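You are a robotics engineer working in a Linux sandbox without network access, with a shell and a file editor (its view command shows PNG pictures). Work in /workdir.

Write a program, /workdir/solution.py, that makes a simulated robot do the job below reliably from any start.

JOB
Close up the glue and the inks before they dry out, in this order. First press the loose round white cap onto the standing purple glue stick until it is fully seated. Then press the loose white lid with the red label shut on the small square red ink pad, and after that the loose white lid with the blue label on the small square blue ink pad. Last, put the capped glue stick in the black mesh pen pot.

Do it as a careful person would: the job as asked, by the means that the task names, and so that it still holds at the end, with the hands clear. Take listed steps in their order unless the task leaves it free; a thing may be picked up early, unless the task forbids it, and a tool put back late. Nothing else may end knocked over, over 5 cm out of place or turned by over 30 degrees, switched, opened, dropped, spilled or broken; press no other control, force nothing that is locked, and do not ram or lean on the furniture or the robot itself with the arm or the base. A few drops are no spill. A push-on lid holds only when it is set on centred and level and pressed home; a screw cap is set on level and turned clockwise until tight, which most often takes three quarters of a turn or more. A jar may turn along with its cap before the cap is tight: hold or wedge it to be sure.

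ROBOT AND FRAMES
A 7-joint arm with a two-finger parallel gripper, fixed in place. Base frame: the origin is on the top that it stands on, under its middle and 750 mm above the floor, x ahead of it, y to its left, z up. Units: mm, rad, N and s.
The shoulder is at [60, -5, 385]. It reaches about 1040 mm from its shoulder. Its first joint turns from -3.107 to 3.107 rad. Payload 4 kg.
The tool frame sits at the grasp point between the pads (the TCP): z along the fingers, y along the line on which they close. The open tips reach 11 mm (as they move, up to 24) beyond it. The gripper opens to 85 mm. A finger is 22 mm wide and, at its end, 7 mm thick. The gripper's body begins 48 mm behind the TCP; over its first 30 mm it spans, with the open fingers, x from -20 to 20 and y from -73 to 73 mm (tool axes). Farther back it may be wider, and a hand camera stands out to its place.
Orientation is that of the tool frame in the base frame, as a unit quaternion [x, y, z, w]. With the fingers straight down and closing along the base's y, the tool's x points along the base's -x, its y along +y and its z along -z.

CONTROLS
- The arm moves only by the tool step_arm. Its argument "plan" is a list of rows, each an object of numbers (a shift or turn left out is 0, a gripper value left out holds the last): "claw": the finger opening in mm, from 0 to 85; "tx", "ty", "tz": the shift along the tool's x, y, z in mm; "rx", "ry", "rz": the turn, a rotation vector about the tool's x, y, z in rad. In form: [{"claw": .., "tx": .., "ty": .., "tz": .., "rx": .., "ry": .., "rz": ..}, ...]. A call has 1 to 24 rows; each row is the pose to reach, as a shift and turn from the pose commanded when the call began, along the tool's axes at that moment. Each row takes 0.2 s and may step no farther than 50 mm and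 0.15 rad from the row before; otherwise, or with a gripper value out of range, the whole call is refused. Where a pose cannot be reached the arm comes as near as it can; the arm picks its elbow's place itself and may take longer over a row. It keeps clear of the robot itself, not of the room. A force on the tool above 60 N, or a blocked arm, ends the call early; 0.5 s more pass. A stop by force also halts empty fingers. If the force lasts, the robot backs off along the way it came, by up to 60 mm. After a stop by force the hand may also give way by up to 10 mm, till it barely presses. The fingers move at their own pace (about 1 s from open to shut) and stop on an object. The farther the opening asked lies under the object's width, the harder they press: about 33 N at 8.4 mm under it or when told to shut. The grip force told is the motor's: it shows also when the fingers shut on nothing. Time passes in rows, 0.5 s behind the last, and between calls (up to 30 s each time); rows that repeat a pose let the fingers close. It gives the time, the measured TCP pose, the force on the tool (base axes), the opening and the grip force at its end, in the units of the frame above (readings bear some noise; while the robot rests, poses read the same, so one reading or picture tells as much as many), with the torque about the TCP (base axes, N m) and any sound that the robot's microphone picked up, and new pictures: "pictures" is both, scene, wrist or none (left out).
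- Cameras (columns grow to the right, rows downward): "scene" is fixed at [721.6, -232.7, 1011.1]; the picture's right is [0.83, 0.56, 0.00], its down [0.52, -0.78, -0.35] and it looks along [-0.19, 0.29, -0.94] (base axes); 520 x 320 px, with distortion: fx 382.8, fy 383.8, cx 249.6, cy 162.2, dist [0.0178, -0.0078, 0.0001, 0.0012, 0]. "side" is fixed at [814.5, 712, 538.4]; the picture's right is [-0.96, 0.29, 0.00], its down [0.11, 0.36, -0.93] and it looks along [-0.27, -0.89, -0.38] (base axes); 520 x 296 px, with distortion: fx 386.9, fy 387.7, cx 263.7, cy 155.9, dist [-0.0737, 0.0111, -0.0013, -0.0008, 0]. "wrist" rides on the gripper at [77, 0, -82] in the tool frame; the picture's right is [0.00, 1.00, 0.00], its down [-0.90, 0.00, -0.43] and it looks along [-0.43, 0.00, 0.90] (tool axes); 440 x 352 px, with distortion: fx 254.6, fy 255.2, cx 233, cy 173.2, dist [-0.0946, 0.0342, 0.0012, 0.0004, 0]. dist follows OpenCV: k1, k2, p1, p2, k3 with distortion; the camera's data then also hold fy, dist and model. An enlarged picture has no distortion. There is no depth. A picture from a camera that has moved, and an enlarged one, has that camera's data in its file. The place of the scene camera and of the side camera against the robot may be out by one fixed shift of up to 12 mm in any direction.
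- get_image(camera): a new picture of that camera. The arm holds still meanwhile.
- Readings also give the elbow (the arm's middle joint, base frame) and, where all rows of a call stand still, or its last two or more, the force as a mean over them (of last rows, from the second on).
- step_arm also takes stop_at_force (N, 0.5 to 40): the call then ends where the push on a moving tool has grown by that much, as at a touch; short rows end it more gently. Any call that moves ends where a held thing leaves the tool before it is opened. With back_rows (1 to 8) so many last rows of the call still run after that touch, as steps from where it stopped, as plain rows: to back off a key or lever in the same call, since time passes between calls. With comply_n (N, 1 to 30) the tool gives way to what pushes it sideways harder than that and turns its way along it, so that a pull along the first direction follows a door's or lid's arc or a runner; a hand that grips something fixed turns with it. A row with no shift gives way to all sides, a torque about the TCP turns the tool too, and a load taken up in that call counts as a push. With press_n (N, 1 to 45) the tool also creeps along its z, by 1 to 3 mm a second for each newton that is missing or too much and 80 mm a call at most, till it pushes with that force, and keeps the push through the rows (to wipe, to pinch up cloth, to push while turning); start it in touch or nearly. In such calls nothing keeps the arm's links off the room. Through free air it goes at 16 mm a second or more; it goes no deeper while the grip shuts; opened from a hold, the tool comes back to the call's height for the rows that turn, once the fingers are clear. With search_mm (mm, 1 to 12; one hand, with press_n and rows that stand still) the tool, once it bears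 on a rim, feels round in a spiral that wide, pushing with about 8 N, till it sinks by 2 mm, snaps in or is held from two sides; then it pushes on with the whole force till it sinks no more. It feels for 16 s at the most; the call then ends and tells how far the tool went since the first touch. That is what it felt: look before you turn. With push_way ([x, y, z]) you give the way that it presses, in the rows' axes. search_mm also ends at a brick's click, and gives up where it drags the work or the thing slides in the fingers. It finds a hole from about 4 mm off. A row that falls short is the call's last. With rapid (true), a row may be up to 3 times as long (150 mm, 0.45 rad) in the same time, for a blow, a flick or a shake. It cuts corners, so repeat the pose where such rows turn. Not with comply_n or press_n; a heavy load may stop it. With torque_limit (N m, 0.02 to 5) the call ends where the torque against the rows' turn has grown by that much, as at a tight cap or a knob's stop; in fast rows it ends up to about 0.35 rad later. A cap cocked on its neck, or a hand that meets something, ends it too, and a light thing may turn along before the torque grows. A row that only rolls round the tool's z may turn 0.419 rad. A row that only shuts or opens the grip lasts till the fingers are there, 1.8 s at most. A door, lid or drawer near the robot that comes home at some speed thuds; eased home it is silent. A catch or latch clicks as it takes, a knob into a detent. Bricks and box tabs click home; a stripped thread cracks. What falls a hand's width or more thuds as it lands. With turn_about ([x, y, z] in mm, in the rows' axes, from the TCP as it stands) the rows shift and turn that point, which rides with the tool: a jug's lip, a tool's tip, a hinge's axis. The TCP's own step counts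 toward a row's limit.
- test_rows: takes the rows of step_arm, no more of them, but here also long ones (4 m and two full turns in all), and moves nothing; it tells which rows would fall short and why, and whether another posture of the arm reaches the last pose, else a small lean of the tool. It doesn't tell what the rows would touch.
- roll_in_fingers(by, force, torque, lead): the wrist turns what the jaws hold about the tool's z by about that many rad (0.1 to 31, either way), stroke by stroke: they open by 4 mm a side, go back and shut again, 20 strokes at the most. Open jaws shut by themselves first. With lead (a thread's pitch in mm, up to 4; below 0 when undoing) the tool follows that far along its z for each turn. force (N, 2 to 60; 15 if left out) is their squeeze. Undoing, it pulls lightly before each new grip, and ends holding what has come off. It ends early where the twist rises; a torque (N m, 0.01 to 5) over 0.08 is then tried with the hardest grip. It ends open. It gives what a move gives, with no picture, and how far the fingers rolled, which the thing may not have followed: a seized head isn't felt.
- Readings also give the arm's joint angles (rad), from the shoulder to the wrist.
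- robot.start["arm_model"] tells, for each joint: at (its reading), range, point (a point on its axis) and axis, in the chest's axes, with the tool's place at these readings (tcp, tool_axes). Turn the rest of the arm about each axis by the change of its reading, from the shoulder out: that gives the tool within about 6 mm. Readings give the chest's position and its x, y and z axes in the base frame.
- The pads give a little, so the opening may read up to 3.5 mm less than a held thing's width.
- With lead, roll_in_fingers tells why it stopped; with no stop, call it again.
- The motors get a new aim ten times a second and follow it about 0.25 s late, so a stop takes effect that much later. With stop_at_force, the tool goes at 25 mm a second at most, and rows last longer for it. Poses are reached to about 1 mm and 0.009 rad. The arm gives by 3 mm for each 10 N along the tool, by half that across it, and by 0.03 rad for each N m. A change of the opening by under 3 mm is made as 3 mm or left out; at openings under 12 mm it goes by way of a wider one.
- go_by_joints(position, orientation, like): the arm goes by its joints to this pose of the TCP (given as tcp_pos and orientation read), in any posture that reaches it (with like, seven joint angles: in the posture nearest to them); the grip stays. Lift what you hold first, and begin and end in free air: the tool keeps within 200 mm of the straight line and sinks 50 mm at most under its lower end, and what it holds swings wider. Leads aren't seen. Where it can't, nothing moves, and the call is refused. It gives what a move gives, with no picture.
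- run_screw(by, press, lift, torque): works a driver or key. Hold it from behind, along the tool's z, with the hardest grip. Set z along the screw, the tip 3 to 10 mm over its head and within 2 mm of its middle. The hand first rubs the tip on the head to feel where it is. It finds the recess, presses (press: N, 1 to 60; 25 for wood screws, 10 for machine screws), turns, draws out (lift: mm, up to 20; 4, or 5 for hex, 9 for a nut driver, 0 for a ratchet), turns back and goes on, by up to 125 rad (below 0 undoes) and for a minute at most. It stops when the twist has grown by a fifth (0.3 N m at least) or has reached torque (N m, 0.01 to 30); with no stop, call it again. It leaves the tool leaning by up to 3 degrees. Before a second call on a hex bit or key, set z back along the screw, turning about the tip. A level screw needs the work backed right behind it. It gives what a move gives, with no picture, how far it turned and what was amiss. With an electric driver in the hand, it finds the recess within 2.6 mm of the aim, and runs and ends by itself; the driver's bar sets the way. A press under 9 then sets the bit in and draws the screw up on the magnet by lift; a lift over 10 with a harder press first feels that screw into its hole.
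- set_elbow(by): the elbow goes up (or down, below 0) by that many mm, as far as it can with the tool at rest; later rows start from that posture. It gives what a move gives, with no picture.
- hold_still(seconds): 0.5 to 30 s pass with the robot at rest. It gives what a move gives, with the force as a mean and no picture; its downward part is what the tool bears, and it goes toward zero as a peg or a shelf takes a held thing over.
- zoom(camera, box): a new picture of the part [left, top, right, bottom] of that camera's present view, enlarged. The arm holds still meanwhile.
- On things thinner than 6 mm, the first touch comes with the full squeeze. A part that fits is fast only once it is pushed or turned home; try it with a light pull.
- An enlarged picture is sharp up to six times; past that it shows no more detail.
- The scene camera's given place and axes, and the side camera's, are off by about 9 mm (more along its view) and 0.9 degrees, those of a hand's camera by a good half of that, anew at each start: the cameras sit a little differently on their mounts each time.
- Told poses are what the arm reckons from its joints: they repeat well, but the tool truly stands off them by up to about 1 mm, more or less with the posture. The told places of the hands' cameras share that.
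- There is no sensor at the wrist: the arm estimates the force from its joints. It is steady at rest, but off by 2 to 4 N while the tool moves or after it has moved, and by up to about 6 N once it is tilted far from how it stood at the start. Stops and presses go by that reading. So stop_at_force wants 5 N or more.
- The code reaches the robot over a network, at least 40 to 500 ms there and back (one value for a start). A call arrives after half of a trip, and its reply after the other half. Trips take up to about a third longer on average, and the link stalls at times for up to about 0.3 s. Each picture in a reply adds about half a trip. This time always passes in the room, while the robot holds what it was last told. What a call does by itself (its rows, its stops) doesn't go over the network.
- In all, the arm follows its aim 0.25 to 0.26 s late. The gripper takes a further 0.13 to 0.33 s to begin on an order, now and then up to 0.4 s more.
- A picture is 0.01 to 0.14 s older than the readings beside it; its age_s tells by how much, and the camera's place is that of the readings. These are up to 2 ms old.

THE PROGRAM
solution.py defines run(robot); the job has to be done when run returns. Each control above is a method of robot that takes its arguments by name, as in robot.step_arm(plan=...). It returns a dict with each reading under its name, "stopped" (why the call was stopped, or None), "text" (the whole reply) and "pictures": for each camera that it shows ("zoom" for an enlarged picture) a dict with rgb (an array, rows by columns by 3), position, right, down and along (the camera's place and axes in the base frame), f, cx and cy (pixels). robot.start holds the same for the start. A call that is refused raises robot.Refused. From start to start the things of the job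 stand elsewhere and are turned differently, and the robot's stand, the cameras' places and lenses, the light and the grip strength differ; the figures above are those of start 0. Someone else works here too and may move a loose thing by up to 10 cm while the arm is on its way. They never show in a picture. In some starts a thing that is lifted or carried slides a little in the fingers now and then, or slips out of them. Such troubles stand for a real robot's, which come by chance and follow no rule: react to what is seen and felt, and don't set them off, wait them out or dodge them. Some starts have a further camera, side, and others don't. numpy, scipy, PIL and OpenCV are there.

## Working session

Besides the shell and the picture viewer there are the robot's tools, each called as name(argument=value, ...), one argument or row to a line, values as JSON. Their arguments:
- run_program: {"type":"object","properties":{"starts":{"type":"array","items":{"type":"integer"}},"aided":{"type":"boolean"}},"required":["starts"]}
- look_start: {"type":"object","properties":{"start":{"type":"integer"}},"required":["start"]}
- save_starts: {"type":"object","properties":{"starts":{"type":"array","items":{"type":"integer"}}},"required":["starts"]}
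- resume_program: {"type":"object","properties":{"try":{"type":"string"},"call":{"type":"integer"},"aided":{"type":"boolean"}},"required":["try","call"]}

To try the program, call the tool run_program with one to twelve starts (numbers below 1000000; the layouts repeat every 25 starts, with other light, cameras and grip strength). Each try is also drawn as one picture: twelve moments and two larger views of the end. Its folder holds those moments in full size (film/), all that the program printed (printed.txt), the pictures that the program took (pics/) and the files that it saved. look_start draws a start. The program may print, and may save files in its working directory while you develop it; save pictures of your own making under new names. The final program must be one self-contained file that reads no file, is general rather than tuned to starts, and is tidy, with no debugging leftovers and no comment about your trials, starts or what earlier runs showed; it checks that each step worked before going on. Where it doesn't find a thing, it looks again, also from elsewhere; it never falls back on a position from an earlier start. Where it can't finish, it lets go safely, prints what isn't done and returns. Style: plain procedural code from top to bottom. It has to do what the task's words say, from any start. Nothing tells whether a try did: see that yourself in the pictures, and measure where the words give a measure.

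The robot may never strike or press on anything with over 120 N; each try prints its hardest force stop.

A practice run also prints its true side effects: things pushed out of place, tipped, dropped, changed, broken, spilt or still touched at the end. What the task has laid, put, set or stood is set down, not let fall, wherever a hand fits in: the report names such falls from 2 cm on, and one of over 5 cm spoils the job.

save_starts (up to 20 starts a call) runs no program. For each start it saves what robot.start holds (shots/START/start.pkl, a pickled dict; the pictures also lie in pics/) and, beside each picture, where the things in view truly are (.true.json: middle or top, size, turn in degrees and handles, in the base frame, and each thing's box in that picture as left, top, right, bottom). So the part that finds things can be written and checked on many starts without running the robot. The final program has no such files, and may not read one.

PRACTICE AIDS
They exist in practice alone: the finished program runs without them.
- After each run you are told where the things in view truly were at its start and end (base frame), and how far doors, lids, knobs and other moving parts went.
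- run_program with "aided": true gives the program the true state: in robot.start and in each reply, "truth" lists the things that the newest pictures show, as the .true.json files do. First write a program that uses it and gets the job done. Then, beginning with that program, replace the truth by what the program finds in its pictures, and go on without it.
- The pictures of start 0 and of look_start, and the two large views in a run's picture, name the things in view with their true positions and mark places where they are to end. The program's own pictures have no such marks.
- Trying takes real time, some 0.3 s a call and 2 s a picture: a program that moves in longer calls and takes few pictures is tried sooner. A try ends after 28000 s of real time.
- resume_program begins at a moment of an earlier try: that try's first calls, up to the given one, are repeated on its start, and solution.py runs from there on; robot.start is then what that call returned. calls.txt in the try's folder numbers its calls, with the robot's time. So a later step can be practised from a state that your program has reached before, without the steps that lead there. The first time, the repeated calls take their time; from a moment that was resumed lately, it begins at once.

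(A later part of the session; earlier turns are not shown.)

run_program(
  starts=[81,86,87],
  aided=true,
)

```text
start 81: the program ran to its end; ended at 494 s after 362 calls; force stops 0; side effects: none; picture: runs/034_start81/film.png
truly, at the start (base frame, mm): purple glue stick middle [473.0, 93.0, 44.0], turned 167.0 degrees; red ink pad middle [508.0, 188.0, 10.0], turned 115.0 degrees; blue ink pad middle [501.0, -85.0, 10.0], turned -135.0 degrees; pen pot middle [269.0, 178.0, 49.0], turned -87.0 degrees
truly, at the end (base frame, mm): purple glue stick middle [269.0, 179.0, 48.0], turned 153.0 degrees; red ink pad middle [508.0, 188.0, 10.0], turned 115.0 degrees; blue ink pad middle [503.0, -85.0, 10.0], turned -135.0 degrees; pen pot middle [269.0, 178.0, 49.0], turned -87.0 degrees; purple glue stick cap middle [269.0, 179.0, 87.0], turned -44.0 degrees; white card scrap middle [339.0, 283.0, 0.0], its own corners [[285.0, 241.0, 0.0], [393.0, 241.0, 0.0], [394.0, 325.0, 0.0], [286.0, 325.0, 0.0]], 100% lying open; small acrylic block middle [466.0, 289.0, 12.0], turned -1.0 degrees; red ink pad lid middle [508.0, 188.0, 18.0], turned -155.0 degrees; dog stamp middle [451.0, 372.0, 19.0], turned 0.0 degrees; large acrylic block middle [453.0, 373.0, 9.0], turned -180.0 degrees; brown ink pad lid middle [288.0, 522.0, 18.0], turned 33.0 degrees; black ink pad middle [553.0, 380.0, 11.0], turned -18.0 degrees; brown ink pad middle [288.0, 522.0, 10.0], turned 33.0 degrees; black ink pad lid middle [553.0, 380.0, 6.0], turned -18.0 degrees; blue ink pad lid middle [503.0, -85.0, 18.0], turned -45.0 degrees; gold ink pad lid middle [378.0, 556.0, 18.0], turned -21.0 degrees
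truly, parts that move: stamping platform lid turns from 0 (shut) to 180 (open) degrees: -0.3 at the start, -0.3 to -0.3 on the way, -0.3 at the end; stamp case lid turns from 0 (shut) to 178 (open) degrees: -0 at the start, -0 to -0 on the way, -0 at the end; mister pump head slides from 0 (shut) to 5 (open) mm: -0 at the start, -0 to -0 on the way, -0 at the end
The red lid has slipped out of the fingers.
The capped stick has slipped out of the fingers.
The job is done.

start 86: the program ran to its end; ended at 1409 s after 1011 calls; force stops 0; side effects: none; picture: runs/034_start86/film.png
truly, at the start (base frame, mm): purple glue stick middle [377.0, 260.0, 44.0], turned -19.0 degrees; red ink pad middle [720.0, -45.0, 10.0], turned 149.0 degrees; blue ink pad middle [966.0, 34.0, 10.0], turned -80.0 degrees; pen pot middle [400.0, 117.0, 49.0], turned -43.0 degrees; kraft card offcut middle [240.0, 425.0, 0.0], its own corners [[200.0, 431.0, 0.0], [255.0, 388.0, 0.0], [280.0, 419.0, 0.0], [225.0, 462.0, 0.0]], 100% lying open; woof word stamp middle [165.0, 265.0, 10.0], turned 180.0 degrees; stamping platform lid middle [160.0, 245.0, 14.0], turned to -0.3 degrees (shut 0.0, open 180.0); stamping platform middle [160.0, 249.0, 9.0], turned 0.0 degrees
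truly, at the end (base frame, mm): purple glue stick middle [377.0, 260.0, 44.0], turned -19.0 degrees; red ink pad middle [720.0, -45.0, 10.0], turned 148.0 degrees; blue ink pad middle [966.0, 34.0, 10.0], turned -80.0 degrees; pen pot middle [400.0, 117.0, 49.0], turned -43.0 degrees; red card offcut middle [160.0, 515.0, 0.0], its own corners [[125.0, 482.0, 0.0], [208.0, 519.0, 0.0], [195.0, 548.0, 0.0], [112.0, 511.0, 0.0]], 100% lying open; gift box roof middle [240.0, 651.0, 69.0], turned to -0.0 degrees (shut 0.0, open 200.0); kraft card offcut middle [240.0, 425.0, 0.0], its own corners [[200.0, 431.0, 0.0], [255.0, 388.0, 0.0], [280.0, 419.0, 0.0], [225.0, 462.0, 0.0]], 100% lying open; misprinted gift tag middle [35.0, 485.0, 1.0], turned -14.0 degrees; wooden thanks stamp middle [-30.0, 500.0, 17.0], turned 8.0 degrees; woof word stamp middle [165.0, 265.0, 10.0], turned 180.0 degrees; dog biscuit middle [86.0, 648.0, 12.0], turned 3.0 degrees; stamping platform lid middle [160.0, 245.0, 14.0], turned to -0.3 degrees (shut 0.0, open 180.0); stamping platform middle [160.0, 249.0, 9.0], turned 0.0 degrees; dog house gift box middle [240.0, 673.0, 44.0], turned 0.0 degrees; dog biscuit middle [90.0, 670.0, 12.0], turned -4.0 degrees; treat dish middle [90.0, 670.0, 16.0], turned 0.0 degrees
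truly, parts that move: stamping platform lid turns from 0 (shut) to 180 (open) degrees: -0.3 at the start, -0.3 to -0.3 on the way, -0.3 at the end; stamp case lid turns from 0 (shut) to 178 (open) degrees: -0 at the start, -0 to -0 on the way, -0 at the end; mister pump head slides from 0 (shut) to 5 (open) mm: -0 at the start, -0 to -0 on the way, -0 at the end; heart punch lever turns from 0 (shut) to 15 (open) degrees: -0 at the start, -0 to -0 on the way, -0 at the end; bone punch lever turns from 0 (shut) to 15 (open) degrees: -0 at the start, -0 to -0 on the way, -0 at the end; gift box roof turns from 0 (shut) to 200 (open) degrees: -0 at the start, -0 to -0 on the way, -0 at the end
The red lid has slipped out of the fingers.
Not done: shut the blue ink pad; put the glue stick in the pot.

start 87: the program ran to its end; ended at 537 s after 376 calls; force stops 0; side effects: none; picture: runs/034_start87/film.png
truly, at the start (base frame, mm): purple glue stick middle [864.0, -33.0, 44.0], turned -5.0 degrees; red ink pad middle [429.0, -191.0, 10.0], turned 83.0 degrees; blue ink pad middle [427.0, 70.0, 10.0], turned 50.0 degrees; pen pot middle [675.0, -13.0, 49.0], turned -93.0 degrees; purple glue stick cap middle [560.0, -100.0, 15.0], turned 180.0 degrees; blue ink pad lid middle [340.0, -10.0, 6.0], turned 180.0 degrees; red ink pad lid middle [330.0, -150.0, 6.0], turned 180.0 degrees; small acrylic block middle [480.0, -286.0, 12.0], turned -175.0 degrees; white card scrap middle [610.0, -283.0, 0.0], its own corners [[665.0, -242.0, 0.0], [557.0, -241.0, 0.0], [556.0, -325.0, 0.0], [664.0, -326.0, 0.0]], 100% lying open
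truly, at the end (base frame, mm): purple glue stick middle [864.0, -33.0, 44.0], turned -5.0 degrees; red ink pad middle [429.0, -191.0, 10.0], turned 83.0 degrees; blue ink pad middle [427.0, 70.0, 10.0], turned 50.0 degrees; pen pot middle [675.0, -13.0, 49.0], turned -93.0 degrees; black ink pad middle [396.0, -380.0, 11.0], turned 161.0 degrees; black ink pad lid middle [396.0, -380.0, 6.0], turned 161.0 degrees; dog stamp middle [498.0, -372.0, 19.0], turned 180.0 degrees; bone stamp middle [227.0, -390.0, 6.0], turned 180.0 degrees; large acrylic block middle [497.0, -373.0, 9.0], turned 0.0 degrees; long acrylic block middle [390.0, -536.0, 9.0], turned 174.0 degrees; small acrylic block middle [480.0, -286.0, 12.0], turned -175.0 degrees; paw stamp middle [475.0, -533.0, 19.0], turned 180.0 degrees; stamp case lid middle [185.0, -369.0, 16.0], turned to -0.0 degrees (shut 0.0, open 178.0); square acrylic block middle [475.0, -532.0, 9.0], turned 0.0 degrees; stamp case middle [185.0, -367.0, 5.0], turned 180.0 degrees; bowl stamp middle [185.0, -344.0, 6.0], turned 180.0 degrees
truly, parts that move: stamping platform lid turns from 0 (shut) to 180 (open) degrees: -0.3 at the start, -0.3 to -0.3 on the way, -0.3 at the end; stamp case lid turns from 0 (shut) to 178 (open) degrees: -0 at the start, -0 to -0 on the way, -0 at the end; mister pump head slides from 0 (shut) to 5 (open) mm: -0 at the start, -0 to -0 on the way, -0 at the end; heat tool switch slides from 0 (shut) to 14 (open) mm: 0 at the start, 0 to 0 on the way, 0 at the end; desk lamp switch slides from 0 (shut) to 2 (open) mm: -0 at the start, -0 to -0 on the way, -0 at the end
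Not done: cap the glue stick; shut the red ink pad; shut the blue ink pad; put the glue stick in the pot.
```

```bash
cd /workdir && python3 summ.py "034*" | grep -v low; echo; sed -n '/^close cap/,$p' runs/034_start87/out.txt | cut -c1-150 | head -90
```

```text
034_start81 cal 0.97 | init visits 7 F0 gbj0 | cap aim3 tk1 pr1 F22 vF2 srch1 | red  aim1 tk5 pr1 F26 tF1 turn3 slip1 | blue aim2 tk2 pr1 F26 | pot aim2 tk5 pr0 F-2 turn2 slip1
034_start86 cal 0.96 | init visits 7 F0 gbj0 | cap aim3 tk1 pr1 F30 | red  aim1 tk4 pr1 F28 gbj1 turn2 slip1 | blue aim1 tk5 pr0 F0 vF63 tF4 gbj15 srch5 turn4
034_start87 cal 0.96 | init visits 7 F0 gbj0 | cap aim1 tk13 pr0 F0 vF14 tF12 gbj3 srch1 turn12

close cap
  visit stick
    #71 rec stick | 0.68 [865.  -32.   -0.2] up1.00 yaw-0
    #72 fit stick W 0.74 c0.89 [864.5 -32.4   0.1] up1.00 yaw0
    #73 fit stick W 0.77 c0.89 [864.4 -32.4   0.4] up1.00 yaw-0
   -> visit True
  visit cap
    #76 rec cap | 0.87 [560.4 -99.4  -0. ] up1.00 yaw-0 | 0.24 [461.7   5.2  -0. ] up1.00 yaw-0
    #77 fit cap W 0.94 c1.00 [560.1 -99.7   0. ] up1.00 yaw-0
    #78 fit cap W 0.94 c1.00 [560.1 -99.7   0.1] up1.00 yaw-0
   -> visit True
  take cap [556.1 -98.9  32.4] up-0.94 yaw-11 swing[ 0. 20.] twist0 w25
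    #79 fit cap W 0.96 c1.00 [559.6 -99.6   0.3] up1.00 yaw-0
    #80 fit cap W 0.96 c1.00 [559.6 -99.6   0.3] up1.00 yaw-0
    step {'stop_at_force': 7} [555.8 -98.2  32.4] F [0.4 0.6 0.2]  
   -> take True 24.8
  set_on_base 
    aim_at_base 
      #81 fit stick W 0.80 c1.00 [864.  -32.9   1.2] up1.00 yaw-0
      #82 fit stick W 0.80 c1.00 [864.  -32.9   1.2] up1.00 yaw-0
      #83 fit stick W 0.82 c1.00 [863.7 -33.    2. ] up1.00 yaw-0
      #84 fit cap W 0.86 c1.00 [864.1 -32.5  97.5] up1.00 yaw15
      #85 fit cap W 0.86 c1.00 [864.1 -32.5  97.5] up1.00 yaw15
      grip True [-0.03 -0.04  0.3 ] [-0.1  0.1 -0.1] 24.8
     -> aim_at_base [859.7 -33.  101.8] up-0.94 yaw4 swing[ 2. 20.] twist-6
    DROP cap [862.3 -32.6 124.5] up-0.94 yaw4 swing[ 2. 19.] twist-6
    set_aside 
   -> set_on_base False
  visit cap
    #88 rec cap | 0.48 [ 995.  -148.9   29. ] up-1.00 yaw0 | 0.38 [ 949.7 -229.7   29. ] up-1.00 yaw0
    #89 fit cap W 0.23 c0.90 [ 994.3 -148.3   29. ] up-1.00 yaw0
    #90 fit cap W 0.00 c0.00 [866.2 -32.4   0. ] up1.00 yaw15
    #91 rec cap | 0.18 [ 994.  -148.1   29. ] up-1.00 yaw0
    #92 fit cap W 0.13 c0.89 [ 944.3 -228.7   29. ] up-1.00 yaw8
    #93 fit cap W 0.00 c0.00 [866.2 -32.4   0. ] up1.00 yaw15
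    #94 rec cap | 0.15 [ 955.1 -201.5   29. ] up-1.00 yaw-0 | 0.15 [ 955.5 -245.8   29. ] up-1.00 yaw-0
    #95 fit cap W 0.18 c0.16 [857.7 -32.8   0. ] up1.00 yaw15
    #96 fit cap W 0.33 c0.16 [857.7 -32.8   0. ] up1.00 yaw15
    #97 rec cap
    #98 fit cap W 0.21 c1.00 [857.4 -35.2  80.9] up1.00 yaw15
    #99 fit cap W 0.47 c1.00 [855.2 -33.2  79.7] up1.00 yaw23
    #100 fit cap W 0.51 c1.00 [857.  -33.2  77.8] up1.00 yaw27
    #101 fit cap W 0.51 c1.00 [857.1 -33.3  77.7] up1.00 yaw28
    #102 fit cap W 0.34 c0.14 [857.8 -32.5   0. ] up1.00 yaw15
    #103 rec cap
    #104 fit cap W 0.21 c1.00 [857.4 -35.   80.4] up1.00 yaw15
    #105 fit cap W 0.54 c0.99 [854.3 -32.2  81.3] up1.00 yaw15
    #106 fit cap W 0.53 c0.99 [854.2 -32.   81.4] up0.99 yaw15
   -> visit False
  search 
    #111 fit cap F 0.41 c1.00 [ 218.  -342.2   12.4] up-0.00 yaw-178
    #112 fit cap F 0.00 c0.00 [866.2 -32.4   0. ] up1.00 yaw15
    #113 rec cap | 0.38 [ 206.7 -311.8   12.5] up-0.00 yaw-10 | 0.33 [ 183.2 -321.3   29. ] up-1.00 yaw0
    #114 fit cap F 0.66 c1.00 [348.7 -16.8  12.5] up-0.00 yaw89
    #115 fit cap F 0.00 c0.00 [866.2 -32.4   0. ] up1.00 yaw15
    #116 rec cap | 0.71 [377.4 -16.9  12.5] up0.00 yaw-90 | 0.41 [343.8 -23.2  29. ] up-1.00 yaw0
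    #117 fit cap F 0.44 c0.97 [758.3 120.2  12.5] up-0.00 yaw134
    #118 fit cap F 0.00 c0.00 [866.2 -32.4   0. ] up1.00 yaw15
    #119 rec cap | 0.52 [762.8 119.3  12.5] up0.00 yaw161 | 0.44 [760.9 115.1  29. ] up-1.00 yaw-0
    #120 fit cap F 0.37 c1.00 [775.4  99.9  12.5] up0.00 yaw-1
    #121 fit cap F 0.00 c0.00 [866.2 -32.4   0. ] up1.00 yaw15
    #122 rec cap | 0.46 [761.8 114.8  29. ] up-1.00 yaw0 | 0.38 [803.8 112.   12.5] up-0.00 yaw-90
    visit cap
      #125 rec cap | 0.50 [151.7  32.4  29. ] up-1.00 yaw-0 | 0.49 [ 223.2 -225.8    0. ] up1.00 yaw-0
      #126 fit cap W 0.13 c1.00 [151.6  32.2  29.1] up-1.00 yaw-0
      #127 fit cap W 0.00 c0.00 [866.2 -32.4   0. ] up1.00 yaw15
      #128 rec cap | 0.11 [158.4   5.8  29. ] up-1.00 yaw-0 | 0.11 [154.3  27.2  29. ] up-1.00 yaw0
      #129 fit cap W 0.33 c1.00 [ 228.5 -230.8    0.1] up1.00 yaw-0
      #130 fit cap W 0.00 c0.00 [866.2 -32.4   0. ] up1.00 yaw15
      #131 rec cap | 0.30 [ 204.5 -236.4   29.1] up-1.00 yaw0 | 0.23 [ 222.2 -218.1   29. ] up-1.00 yaw0
      #132 fit cap W 0.12 c1.00 [158.1   5.5  29. ] up-1.00 yaw0
      #133 fit cap W 0.00 c0.00 [866.2 -32.4   0. ] up1.00 yaw15
      #134 rec cap | 0.12 [157.  -19.6  29. ] up-1.00 yaw-0 | 0.11 [158.6   5.5  29.1] up-1.00 yaw0
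      #135 fit cap W 0.15 c0.89 [ 272.4 -187.2   12.5] up-0.00 yaw98
      #136 fit cap W 0.00 c0.00 [866.2 -32.4   0. ] up1.00 yaw15
      #137 rec cap | 0.18 [ 260.2 -192.3   29. ] up-1.00 yaw0 | 0.17 [ 267. -212.   29.] up-1.00 yaw0
      #138 fit cap W 0.25 c0.76 [368.2 -10.4  12.5] up0.00 yaw-90
      #139 fit cap W 0.00 c0.00 [866.2 -32.4   0. ] up1.00 yaw15
      #140 rec cap
      #141 fit cap W 0.30 c1.00 [ 228.4 -231.     0.1] up1.00 yaw0
      #142 fit cap W 0.00 c0.00 [866.2 -32.4   0. ] up1.00 yaw15
      #143 rec cap | 0.27 [ 200.7 -238.3   29. ] up-1.00 yaw0 | 0.24 [ 248.9 -240.9   12.4] up0.00 yaw-81
     -> visit False
    visit cap
      #146 rec cap | 0.56 [661.  173.6  12.5] up0.00 yaw-89 | 0.53 [942.2 142.1  29. ] up-1.00 yaw-0
      #147 fit cap W 0.35 c0.70 [661.2 173.9  12.5] up-0.00 yaw-90
      #148 fit cap W 0.00 c0.00 [866.2 -32.4   0. ] up1.00 yaw15
      #149 rec cap | 0.35 [632.6 173.9  12.5] up-0.00 yaw90 | 0.15 [681.5 170.   29. ] up-1.00 yaw-0
      #150 fit cap W 0.16 c1.00 [942.1 142.1  29. ] up-1.00 yaw-0
      #151 fit cap W 0.00 c0.00 [866.2 -32.4   0. ] up1.00 yaw15
```

View /workdir/runs/034_start87/film.png

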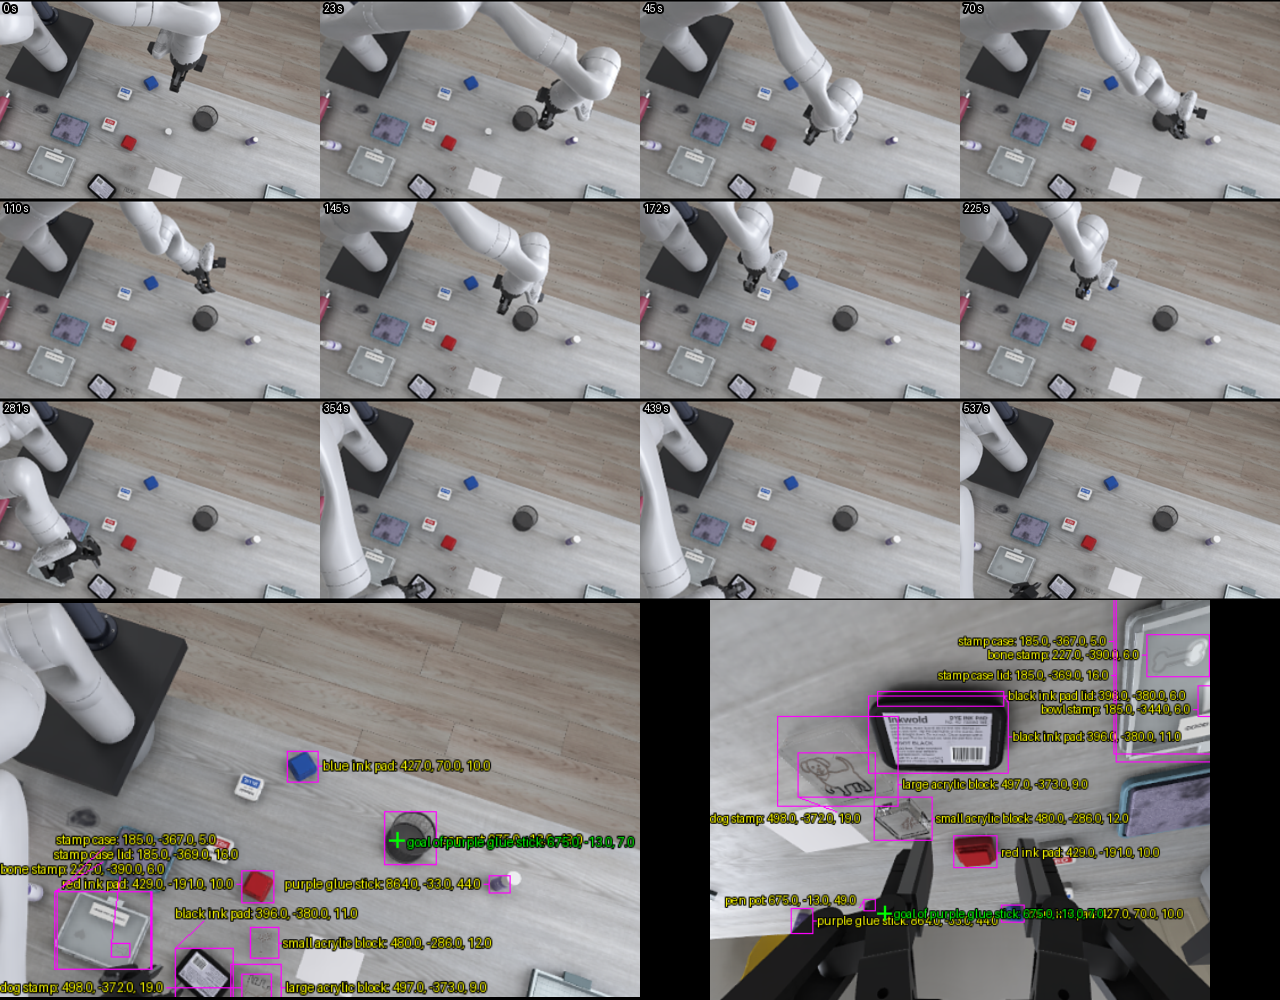

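```bash
cd /workdir && ls && cat build.sh && wc -l src/*.py && cat src/a_head.py src/b_vision.py
```

```text
H.pkl
H2.pkl
ba.py
ba2.py
build.sh
devlib.py
env.py
ev1.py
ev2.py
ev3.pkl
ev3.py
ev4.py
exp.py
fing.py
m.png
m_scene0.png
m_scene1.png
m_side0.png
m_side1.png
m_wrist0.png
m_wrist1.png
mc.py
mc2.out
mc2.py
mont.py
moved.py
moved2.py
p1.py
p2.py
p3.py
p4.py
pics
rep.py
runs
shots
show_truth.py
solution.py
src
src_v1
src_v2
src_v3
src_v4
st1.py
st2.pkl
st2.py
st3.py
st4.py
st5.py
st6.py
start0
summ.py
t_scene.py
tr.sh
truth.py
v1.py
v2.py
v3.py
v4.py
v5.py
v6.py
cat src/a_head.py src/b_vision.py src/c_motion.py src/d_look.py src/e_task.py "$@" > solution.py
python3 -c "import ast;ast.parse(open('solution.py').read())"
  145 src/a_head.py
  343 src/b_vision.py
  240 src/c_motion.py
  257 src/d_look.py
  505 src/e_task.py
    1 src/w_pick.py
   23 src/x_exp.py
    6 src/y_noside.py
   17 src/y_room.py
   50 src/y_trouble.py
   83 src/z_debug.py
 1670 total
"""Cap the glue stick, shut the red and the blue ink pad, and put the stick in the pen pot.

The fixed cameras tell roughly where things are. The hand camera, calibrated on the fingers,
then fits a model of each thing to the edges in its picture, on the table and in the grip.
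Poses are 4 x 4 matrices in the base frame; lengths are in mm, forces in N.
"""
from itertools import product
from types import SimpleNamespace

import cv2
import numpy as np
from scipy.ndimage import maximum_filter, maximum_filter1d
from scipy.spatial.distance import cdist
from scipy.spatial.transform import Rotation

UP = np.array([0.0, 0.0, 1.0])


# ---------------------------------------------------------------- poses

def pose(position, axes=np.eye(3)):
    result = np.eye(4)
    result[:3, :3], result[:3, 3] = axes, position
    return result


def shift(x=0.0, y=0.0, z=0.0):
    return pose([x, y, z])


def turn(x=0.0, y=0.0, z=0.0):
    return pose([0, 0, 0], cv2.Rodrigues(np.array([x, y, z], float))[0])


def inverse(frame):
    return pose(-frame[:3, :3].T @ frame[:3, 3], frame[:3, :3].T)


def carry_points(frame, points):
    return np.asarray(points, float) @ frame[:3, :3].T + frame[:3, 3]


def nudged(frame, step, pivot):
    """The frame shifted by step[:3] and turned by step[3:] about a point, along the base's axes."""
    return shift(*(pivot + step[:3])) @ turn(*step[3:]) @ shift(*-pivot) @ frame


def rotation_vector(frame):
    return Rotation.from_matrix(frame[:3, :3]).as_rotvec()


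def yaw_of(frame):
    return np.arctan2(frame[1, 0], frame[0, 0])


def is_upright(frame):
    return frame[2, 2] > 0.75


def unit(vectors):
    return vectors / np.maximum(np.linalg.norm(vectors, axis=-1, keepdims=True), 1e-9)


def ramp(value, low, high):
    return np.clip((value - low) / (high - low), 0, 1)


def apart(a, b):
    """Distance between two poses over the table."""
    return np.linalg.norm(a[:2, 3] - b[:2, 3])


# ---------------------------------------------------------------- the things

def round_levels(*levels):
    return [(radius, radius, height) for radius, height in levels]


# A shape is a stack of rounded squares (half width, corner radius, height) over its foot.
# A hollow is the same, from its mouth inward.
LID = [(25, 8.1, 0), (25, 8.1, 10.5), (23.5, 6.6, 12)]
LID_HOLLOW = [(22.6, 5.7, 0), (22.6, 5.7, 10)]
LABEL = [(-18.95, -18.95, 12.17), (18.95, -18.95, 12.17), (18.95, -2.27, 12.17), (-18.95, -2.27, 12.17)]
PAD = [(25, 8.1, 1.2), (25, 8.1, 11), (24.45, 7.5, 12), (21.05, 4.6, 12), (20.55, 4.6, 15.3),
       (18, 3.1, 15.3), (18, 3.1, 18.95), (17, 2.2, 20)]
CAP = round_levels((12.48, 0), (12.48, 28), (11.46, 29))
CAP_HOLLOW = round_levels((10.8, 0), (10.8, 27))
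BARREL = round_levels((12, 0), (12, 9.6), (12.43, 9.6), (12.43, 68))
STICK = BARREL + round_levels((9.74, 68), (9.74, 81.9), (8.37, 81.9), (8.2, 86.9))
CAPPED = BARREL + round_levels((12.48, 96), (11.46, 97))
POT = round_levels((39.9, 1), (41.1, 96.2))
POT_HOLLOW = round_levels((38.2, 96.5), (38.3, 89), (38.2, 4.2))

UPRIGHT, ON_SIDE, UPSIDE_DOWN = np.eye(4), turn(x=np.pi / 2), turn(x=np.pi)


def thing(shape, hollow, hold, good, *looks):
    """Hold is the height to grip it at, good the least score that counts as seeing it.

    A look is a way it may rest, the colour that marks it then, that colour's middle and size,
    and the turn in degrees after which it looks the same. The first look is the upright one.
    Sag is the room kept under it in case it slides down in the fingers.
    """
    return SimpleNamespace(shape=shape, hollow=hollow, hold=hold, good=good, looks=looks, colour=looks[0][1],
                           round=shape[0][0] == shape[0][1], width=2 * max(shape)[0],
                           height=shape[-1][2], sag=shape[-1][2] / 6)


def glue_stick(shape, hold):
    return thing(shape, [], hold, 0.44, (UPRIGHT, "purple", (0, 0, 50), 28, 1),
                 (ON_SIDE, "purple", (0, 0, 36), 36, 360))


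def lid(colour):
    return thing(LID, LID_HOLLOW, 6, 0.54, (UPRIGHT, colour, (0, -10.6, 12), 26, 360),
                 (UPSIDE_DOWN, "bright", (0, 0, 6), 48, 90))


def pad(colour):
    return thing(PAD, [], None, 0.38, (UPRIGHT, colour, (0, 0, 12), 50, 90))


THINGS = {
    "cap": thing(CAP, CAP_HOLLOW, 15, 0.62, (UPRIGHT, "bright", (0, 0, 29), 23, 1),
                 (ON_SIDE, "bright", (0, 0, 14), 26, 360),
                 (UPSIDE_DOWN, "bright", (0, 0, 8), 26, 1), (UPSIDE_DOWN, "dim", (0, 0, 0), 22, 1)),
    "stick": glue_stick(STICK, 52),
    "capped stick": glue_stick(CAPPED, 83),
    "red lid": lid("red"),
    "blue lid": lid("blue"),
    "red pad": pad("red"),
    "blue pad": pad("blue"),
    "pot": thing(POT, POT_HOLLOW, 86, 0.37, (UPRIGHT, "dark", (0, 0, 30), 80, 1)),
}

# What each loose thing goes on or in; the height of its foot when it is home and just before
# it enters the fit; and how closely it has to be centred there.
HOME = {
    "cap": SimpleNamespace(base="stick", seat=68, entry=84.5, slack=0.35),
    "red lid": SimpleNamespace(base="red pad", seat=12, entry=18.5, slack=0.5),
    "blue lid": SimpleNamespace(base="blue pad", seat=12, entry=18.5, slack=0.5),
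    "capped stick": SimpleNamespace(base="pot", seat=4, entry=100, slack=3),
}


# ---------------------------------------------------------------- pictures

def camera_pose(picture):
    u, _, v = np.linalg.svd(np.column_stack([picture["right"], picture["down"], picture["along"]]))
    return pose(picture["position"], u @ v)


def make_view(picture, camera):
    """A picture with its camera, and how well each pixel fits each colour."""
    rgb = cv2.GaussianBlur(np.asarray(picture["rgb"], np.float32), (0, 0), 0.7)
    lit = rgb[::3, ::3].reshape(-1, 3)
    plain = lit[(lit.min(1) > 0.72 * lit.max(1)) & (lit.max(1) > 0.45 * np.percentile(lit, 80))]
    grey = np.median(plain if len(plain) > 50 else lit, axis=0)
    r, g, b = np.moveaxis(np.log((rgb + 8) / (grey + 8)), 2, 0)
    light = (r + g + b) / 3
    tint = np.maximum(np.maximum(r, g), b) - np.minimum(np.minimum(r, g), b)
    colours = {
        "red": ramp(r - np.maximum(g, b), 0.15, 0.7) * ramp(g - b, 0.35, 0.15),
        "blue": ramp(b - r, 0.2, 0.7) * ramp(g - r, 0.03, 0.2) * ramp(b - g, 0.08, 0.25),
        "purple": ramp(b - g, 0.06, 0.28) * ramp(g - r, 0.12, 0.0) * ramp(b - r, -0.02, 0.08),
        "pale": ramp(tint, 0.32, 0.18) * ramp(light, -1.0, -0.6),
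        "dark": ramp(light, -0.25, -0.65) * ramp(tint, 0.35, 0.2),
        "bright": light - tint,
        "dim": -light - tint,
    }
    return SimpleNamespace(rgb=rgb, colours=colours, camera=camera, free=np.ones(light.shape, np.float32),
                           focal=np.array([picture["f"], picture.get("fy", picture["f"])]),
                           centre=np.array([picture["cx"], picture["cy"]]),
                           lens=picture.get("dist", np.zeros(5)))


def project(view, points):
    local = carry_points(inverse(view.camera), points)
    depth = np.maximum(local[..., 2], 1.0)
    x, y = local[..., 0] / depth, local[..., 1] / depth
    k1, k2, p1, p2, k3 = view.lens
    rr = np.minimum(x * x + y * y, 2.0)
    k = 1 + rr * (k1 + rr * (k2 + rr * k3))
    bent = [x * k + 2 * p1 * x * y + p2 * (rr + 2 * x * x), y * k + p1 * (rr + 2 * y * y) + 2 * p2 * x * y]
    return np.clip(np.stack(bent, -1) * view.focal + view.centre, -5000, 5000)


def pixels_per_mm(view, point):
    return view.focal[0] / max(carry_points(inverse(view.camera), point)[2], 20.0)


def sample(image, pixels, border=cv2.BORDER_REPLICATE):
    pixels = np.asarray(pixels, np.float32)
    grid = pixels if pixels.ndim == 3 else pixels[None]
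    values = cv2.remap(image, grid[..., 0], grid[..., 1], cv2.INTER_LINEAR, borderMode=border)
    return values if pixels.ndim == 3 else values[0]


def in_sight(view, pixels):
    return sample(view.free, pixels, cv2.BORDER_CONSTANT) > 0.9


def hide(view, points):
    """Leave out of the view what lies behind the hull of these points."""
    points = points[carry_points(inverse(view.camera), points)[:, 2] > 10]
    if len(points) > 2:
        cv2.fillConvexPoly(view.free, cv2.convexHull(np.rint(project(view, points)).astype(np.int32)), 0.0)


# ---------------------------------------------------------------- models

def ring(half, radius, height):
    """Points round one level of a shape, and their outward directions."""
    if half - radius < 0.01:
        angles = np.arange(48) * np.pi / 24
        corners = np.zeros((48, 2))
    else:
        angles = np.concatenate([np.radians([0] * 10 + [22.5, 45, 67.5]) + k * np.pi / 2 for k in range(4)])
        side = np.column_stack([np.ones(13), np.r_[np.linspace(-0.9, 0.9, 10), 1, 1, 1]])
        corners = np.vstack([side, side[:, ::-1] * [-1, 1], -side, side[:, ::-1] * [1, -1]])
    outward = np.column_stack([np.cos(angles), np.sin(angles), 0 * angles])
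    return np.column_stack([corners * (half - radius), height + 0 * angles]) + radius * outward, outward


def rings(levels):
    return np.vstack([ring(*level)[0] for level in levels])


def bulk(name, frame):
    return carry_points(frame, rings(THINGS[name].shape))


def middle(name, frame):
    return carry_points(frame, THINGS[name].height / 2 * UP)


def resting(name, attitude):
    """The pose in which a thing rests on the table in this attitude, with its middle over the origin."""
    return shift(*-middle(name, attitude)[:2], -min(bulk(name, attitude)[:, 2].min(), attitude[2, 3])) @ attitude


def outside_by(half, radius, points):
    """How far points lie outside a rounded square."""
    beyond = np.abs(points[..., :2]) - np.asarray(half - radius)[..., None]
    return np.linalg.norm(np.maximum(beyond, 0), axis=-1) - radius


def unhidden(name, points, eye):
    """Which points of a thing the thing itself does not hide from the eye."""
    half, radius, height = np.array(THINGS[name].shape, float).T
    height = height + 1e-4 * np.arange(len(height))
    steps = np.array([0.4, 0.8, 1.5, 2.5, 4, 6, 9, 13, 18, 24, 32, 42, 55, 70])
    probes = points[:, None] + unit(eye - points)[:, None] * steps[:, None]
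    z = probes[..., 2]
    solid = outside_by(np.interp(z, height, half), np.interp(z, height, radius), probes) < -0.05
    seen = ~(solid & (z > height[0] + 0.05) & (z < height[-1] - 0.05)).any(1)
    if THINGS[name].hollow:
        (half, radius, mouth), floor = THINGS[name].hollow[0], THINGS[name].hollow[-1][2]
        if (eye[2] - mouth) * (mouth - floor) > 0:
            exits = points + (eye - points) * ((mouth - points[:, 2]) / (eye[2] - points[:, 2] + 1e-6))[:, None]
            seen |= ((outside_by(half, radius, points) < 0.3) & (outside_by(half, radius, exits) < 0.01)
                     & ((points[:, 2] - floor) * (mouth - floor) >= 0))
    return seen


def line(start, end, count):
    return np.linspace(start, end, count), np.tile(unit(np.subtract(end, start)), (count, 1))


def outline(name, frame, view):
    """Points on the edges of a thing that the camera sees, and the edges' directions."""
    shape = THINGS[name].shape
    eye = carry_points(inverse(frame), view.camera[:3, 3])
    loops = [ring(*level) for level in shape + THINGS[name].hollow]
    edges = [(points, np.cross(UP, outward)) for points, outward in loops]
    for (half, radius, low), (_, _, high) in zip(shape, shape[1:]):
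        distance = np.hypot(*eye[:2])
        if half == radius and high - low > 5 and distance > radius + 3:
            for side in (-1, 1):
                angle = np.arctan2(eye[1], eye[0]) + side * np.arccos(radius / distance)
                x, y = radius * np.cos(angle), radius * np.sin(angle)
                edges.append(line((x, y, low + 1), (x, y, high - 1), int(np.clip((high - low) / 2, 6, 20))))
    if shape is LID:
        edges += [[part[1:-1] for part in line(a, b, 16)] for a, b in zip(LABEL, LABEL[1:] + LABEL[:1])]
    points, directions = (np.vstack(parts) for parts in zip(*edges))
    seen = unhidden(name, points, eye)
    return carry_points(frame, points[seen]), directions[seen] @ frame[:3, :3].T


def painted(name):
    """Patches of a thing's surface as (colour, points)."""
    shape, colour = THINGS[name].shape, THINGS[name].colour
    barrel = round_levels((12.5, 16), (12.5, 28), (12.5, 40), (12.5, 52), (12.5, 64))
    if shape is LID:
        label = [(x, y, 12.2) for x in np.linspace(-17, 17, 9) for y in (-17, -15.5, -10.6, -5.7, -4.2)]
        white = [(21.5, 5, 12.2), (25, 8.1, 6), (23.8, 7, 0), (7, 2, 9.9), (15, 3, 9.9)]
        return [(colour, np.array(label)), ("pale", rings(white)[::2])]
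    if shape is PAD:
        patches = [(colour, [(8, 2, 20), (15, 2, 20), (23, 6, 12), (25, 8.1, 7)])]
    elif shape is CAP:
        patches = [("pale", round_levels((4, 29), (9, 29), (12.5, 7), (12.5, 21), (11.6, 0)))]
    elif shape is POT:
        patches = [(colour, round_levels((39.6, 98), (40, 4), (15, 4.3), (30, 4.3)))]
    elif shape is STICK:
        patches = [(colour, barrel + round_levels((11.2, 68), (9.8, 75))), ("pale", round_levels((5, 87)))]
    else:
        patches = [(colour, barrel), ("pale", round_levels((6, 97), (12.5, 74), (12.5, 80), (12.5, 90)))]
    return [(paint, rings(levels)[::2]) for paint, levels in patches]


# ---------------------------------------------------------------- fitting

def edge_profiles(view, points, directions, pivot, reach):
    """For each model point: the edge strength across it, how a motion moves it across, and its share of the outline."""
    pixels = project(view, points)
    seen = in_sight(view, pixels)
    if seen.sum() < 20:
        return None
    points, pixels = points[seen], pixels[seen]
    along = unit(project(view, points + 0.1 * directions[seen]) - pixels)
    across = along[:, ::-1] * [-1, 1]
    slide = np.column_stack([((project(view, points + 0.1 * axis) - pixels) * across).sum(1) * 10
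                             for axis in np.eye(3)])
    offsets = np.arange(-np.ceil(reach) - 1, np.ceil(reach) + 1.1, 0.5)
    centres = pixels[:, None] + across[:, None] * offsets[:, None]
    spread = min(3.0, 1.2 * pixels_per_mm(view, pivot))
    colours = sum(sample(view.rgb, centres + t * along[:, None]) for t in np.linspace(-spread, spread, 5)) / 5
    strength = np.linalg.norm(np.gradient(colours, 0.5, axis=1), axis=2)
    crowding = np.exp(-cdist(pixels, pixels, "sqeuclidean") / (2.5 * pixels_per_mm(view, pivot)) ** 2).sum(1)
    return offsets, strength, np.hstack([slide, np.cross(points - pivot, slide)]), 1 / crowding


def credit(strength):
    return strength ** 2 / (strength ** 2 + 12)


def best_shift(view, edges, pivot, ways, span):
    """The shift along the given ways, up to span, that lays the model's edges best on the picture's."""
    scale = pixels_per_mm(view, pivot)
    found = edge_profiles(view, *edges, pivot, 2 * span * scale + 2)
    if found is None:
        return np.zeros(3), 0.0
    offsets, strength, motion, _ = found
    strength = credit(strength) + 0.15 * np.log1p(strength / 4)
    grid = np.stack(np.meshgrid(*[np.linspace(-1, 1, 17 if len(ways) == 2 else 13)] * len(ways)), -1)
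    grid = grid.reshape(-1, len(ways)) @ ways
    best = np.zeros(3)
    for size in (span, span / 4, span / 12):
        widened = maximum_filter1d(strength, 1 + 2 * int(size / 8 * scale), axis=1)
        shifts = best + size * grid
        columns = np.clip(np.rint((shifts @ motion[:, :3].T - offsets[0]) * 2), 0, len(offsets) - 1).astype(int)
        scores = widened[np.arange(len(widened)), columns].mean(1)
        best = shifts[scores.argmax()]
    return best, scores.max()


def refine(views, edges_at, frame, pivot, leeway):
    """Pull a model onto the nearest edges; leeway is the 6 x 6 covariance of its pose.

    Gives the pose and the share of the model's edges that the pictures bear out.
    """
    moved, support = np.zeros(6), 0.0
    stiffness = np.linalg.inv(leeway)
    for window in (0.7, 0.5, 0.35, 0.25, 0.2, 0.2):
        normal, pull, hits = stiffness.copy(), -stiffness @ moved, []
        for view in views:
            width = max(1.0, window * pixels_per_mm(view, pivot))
            found = edge_profiles(view, *edges_at(nudged(frame, moved, pivot), view), pivot + moved[:3], 2 * width)
            if found is None:
                continue
            offsets, strength, motion, share = found
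            rows = np.arange(len(strength))
            peaks = strength >= maximum_filter1d(strength, 3, axis=1)
            k = 1 + (np.sqrt(strength) * peaks * np.exp(-0.5 * (offsets / width) ** 2))[:, 1:-1].argmax(1)
            before, top, after = strength[rows, k - 1], strength[rows, k], strength[rows, k + 1]
            miss = offsets[k] + 0.25 * np.clip((before - after) / np.minimum(before - 2 * top + after, -1e-6), -1, 1)
            weight = credit(top) * peaks[rows, k] / (1 + (1.6 * miss / width) ** 2)
            normal += motion.T @ (motion * weight[:, None])
            pull += motion.T @ (miss * weight)
            hits.append([credit(top) * peaks[rows, k] * (np.abs(miss) < width), share])
        if not hits:
            return frame, 0.0
        moved = moved + np.linalg.solve(normal, pull)
        hits, shares = np.hstack(hits)
        support = np.average(hits, weights=shares)
    return nudged(frame, moved, pivot), support


def colour_match(name, frame, view):
    """How well the picture's colours on and round a thing fit it, from 0 to 1."""
    colour, scale = THINGS[name].colour, pixels_per_mm(view, middle(name, frame))
    pixels = project(view, bulk(name, frame))
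    hull = pixels[cv2.convexHull(pixels.astype(np.float32), returnPoints=False)[:, 0]]
    around = np.vstack([hull + t * (np.roll(hull, 1, 0) - hull) for t in (0, 0.33, 0.67)])
    around += unit(around - pixels.mean(0)) * (1.5 + 3 * scale)
    around = around[in_sight(view, around)]
    if len(around) == 0 or in_sight(view, pixels).mean() < 0.4:
        return 0.0
    outside = sample(view.colours[colour], around)
    match = 1.0 if colour == "bright" else 1 - outside.mean()
    eye = carry_points(inverse(frame), view.camera[:3, 3])
    normals = unit(np.roll(hull, 1, 0) - hull)[:, ::-1] * [-1, 1]
    for paint, points in painted(name):
        pixels = project(view, carry_points(frame, points))
        off_the_rim = np.abs(pixels @ normals.T - (hull * normals).sum(1)).min(1) > 1.5 * scale
        pixels = pixels[unhidden(name, points, eye) & in_sight(view, pixels) & off_the_rim]
        if len(pixels) < 4:
            match *= 0.8
            continue
        match *= sample(view.colours[paint], pixels).mean()
        if colour == "bright" and frame[2, 2] > -0.75:
            contrast = np.percentile(sample(view.colours[colour], pixels), 75) - np.median(outside)
            match *= 0.4 + 0.6 * ramp(contrast, 0, 0.15)
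    return match


ON_TABLE = np.diag(np.array([3, 3, 0.4, 0.002, 0.002, 0.1]) ** 2)
ASKEW = np.diag(np.array([3, 3, 3, 0.1, 0.1, 0.1]) ** 2)


def fit(name, guesses, view, span, leeway=ON_TABLE, ways=np.eye(3)[:2], by_colour=0.7):
    """The pose near one of the guesses that explains the picture best, and its score from 0 to 1."""
    def colour_factor(frame):
        return 1 - by_colour + by_colour * colour_match(name, frame, view)

    tried = []
    for guess in guesses:
        step, score = best_shift(view, outline(name, guess, view), middle(name, guess), ways, span)
        tried.append((shift(*step) @ guess, score * colour_factor(shift(*step) @ guess)))
    results = []
    for frame in [frame for frame, _ in best_first(tried)[:3]] + guesses[:1]:
        frame, support = refine([view], lambda at, seen: outline(name, at, seen), frame, middle(name, frame), leeway)
        results.append((frame, support * colour_factor(frame)))
    return best_first(results)[0]


def fit_askew(name, frame, view):
    """Fit a thing that may lean on another, by ever finer tilts and turns of the best pose so far."""
    for size in (0.25, 0.14, 0.07):
        guesses = [nudged(frame, np.r_[0, 0, 0, tilt], middle(name, frame))
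                   for tilt in product((0, -size, size), repeat=3)]
        frame, score = fit(name, guesses, view, 70 * size, ASKEW, by_colour=0.5)
    return frame, score


def best_first(scored):
    return sorted(scored, key=lambda entry: -entry[1])


def spots(view, colour, size, height, around, radius):
    """Places at a height and within a radius where a colour shows in about this size, best first."""
    ticks = np.arange(-radius - 2 * size, radius + 2 * size, size / 12)
    places = np.stack([*np.meshgrid(around[0] + ticks, around[1] + ticks), np.full((len(ticks),) * 2, height)], -1)
    pixels = project(view, places)
    seen = in_sight(view, pixels).astype(np.float32)
    flat = sample(view.colours[colour], pixels)

    def blurred(sigma):
        return cv2.GaussianBlur(flat * seen, (0, 0), sigma) / (cv2.GaussianBlur(seen, (0, 0), sigma) + 1e-3)

    response = blurred(3) - blurred(9)
    if colour == "bright":
        sharp = blurred(1.5)
        rim = [np.roll(sharp, (round(10 * np.cos(a)), round(10 * np.sin(a))), (0, 1))
               for a in np.arange(12) * np.pi / 6]
        response = np.minimum(2 * response, blurred(2.5) - np.sort(rim, axis=0)[-2])
    near = np.linalg.norm(places[..., :2] - around[:2], axis=-1) < radius
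    peaks = (response == maximum_filter(response, 9)) & (response > 0.02) & near & (seen > 0)
    return places[peaks][np.argsort(-response[peaks])[:25]]


def recognise(name, view, around, radius, tumbled=False):
    """Poses within a radius at which the picture may show a thing, with scores, best first."""
    fits = []
    for attitude, colour, mark, size, period in THINGS[name].looks[:None if tumbled else 1]:
        rest = resting(name, attitude)
        mark = carry_points(rest, mark)
        likely = []
        for rank, spot in enumerate(spots(view, colour, size, mark[2], around, radius)):
            frames = [shift(*spot) @ turn(z=yaw) @ shift(*-mark) @ rest for yaw in np.radians(np.arange(0, period, 10))]
            matches = best_first([(frame, colour_match(name, frame, view)) for frame in frames])
            guesses = [frame for frame, _ in matches[:6 if attitude is UPRIGHT else None]]
            likely.append((guesses, matches[0][1] / (1 + 0.15 * rank)))
        span = 8 + size / (5 if attitude is UPRIGHT else 3)
        fits += [fit(name, guesses, view, span) for guesses, _ in best_first(likely)[:5]]
    return best_first(fits)
```

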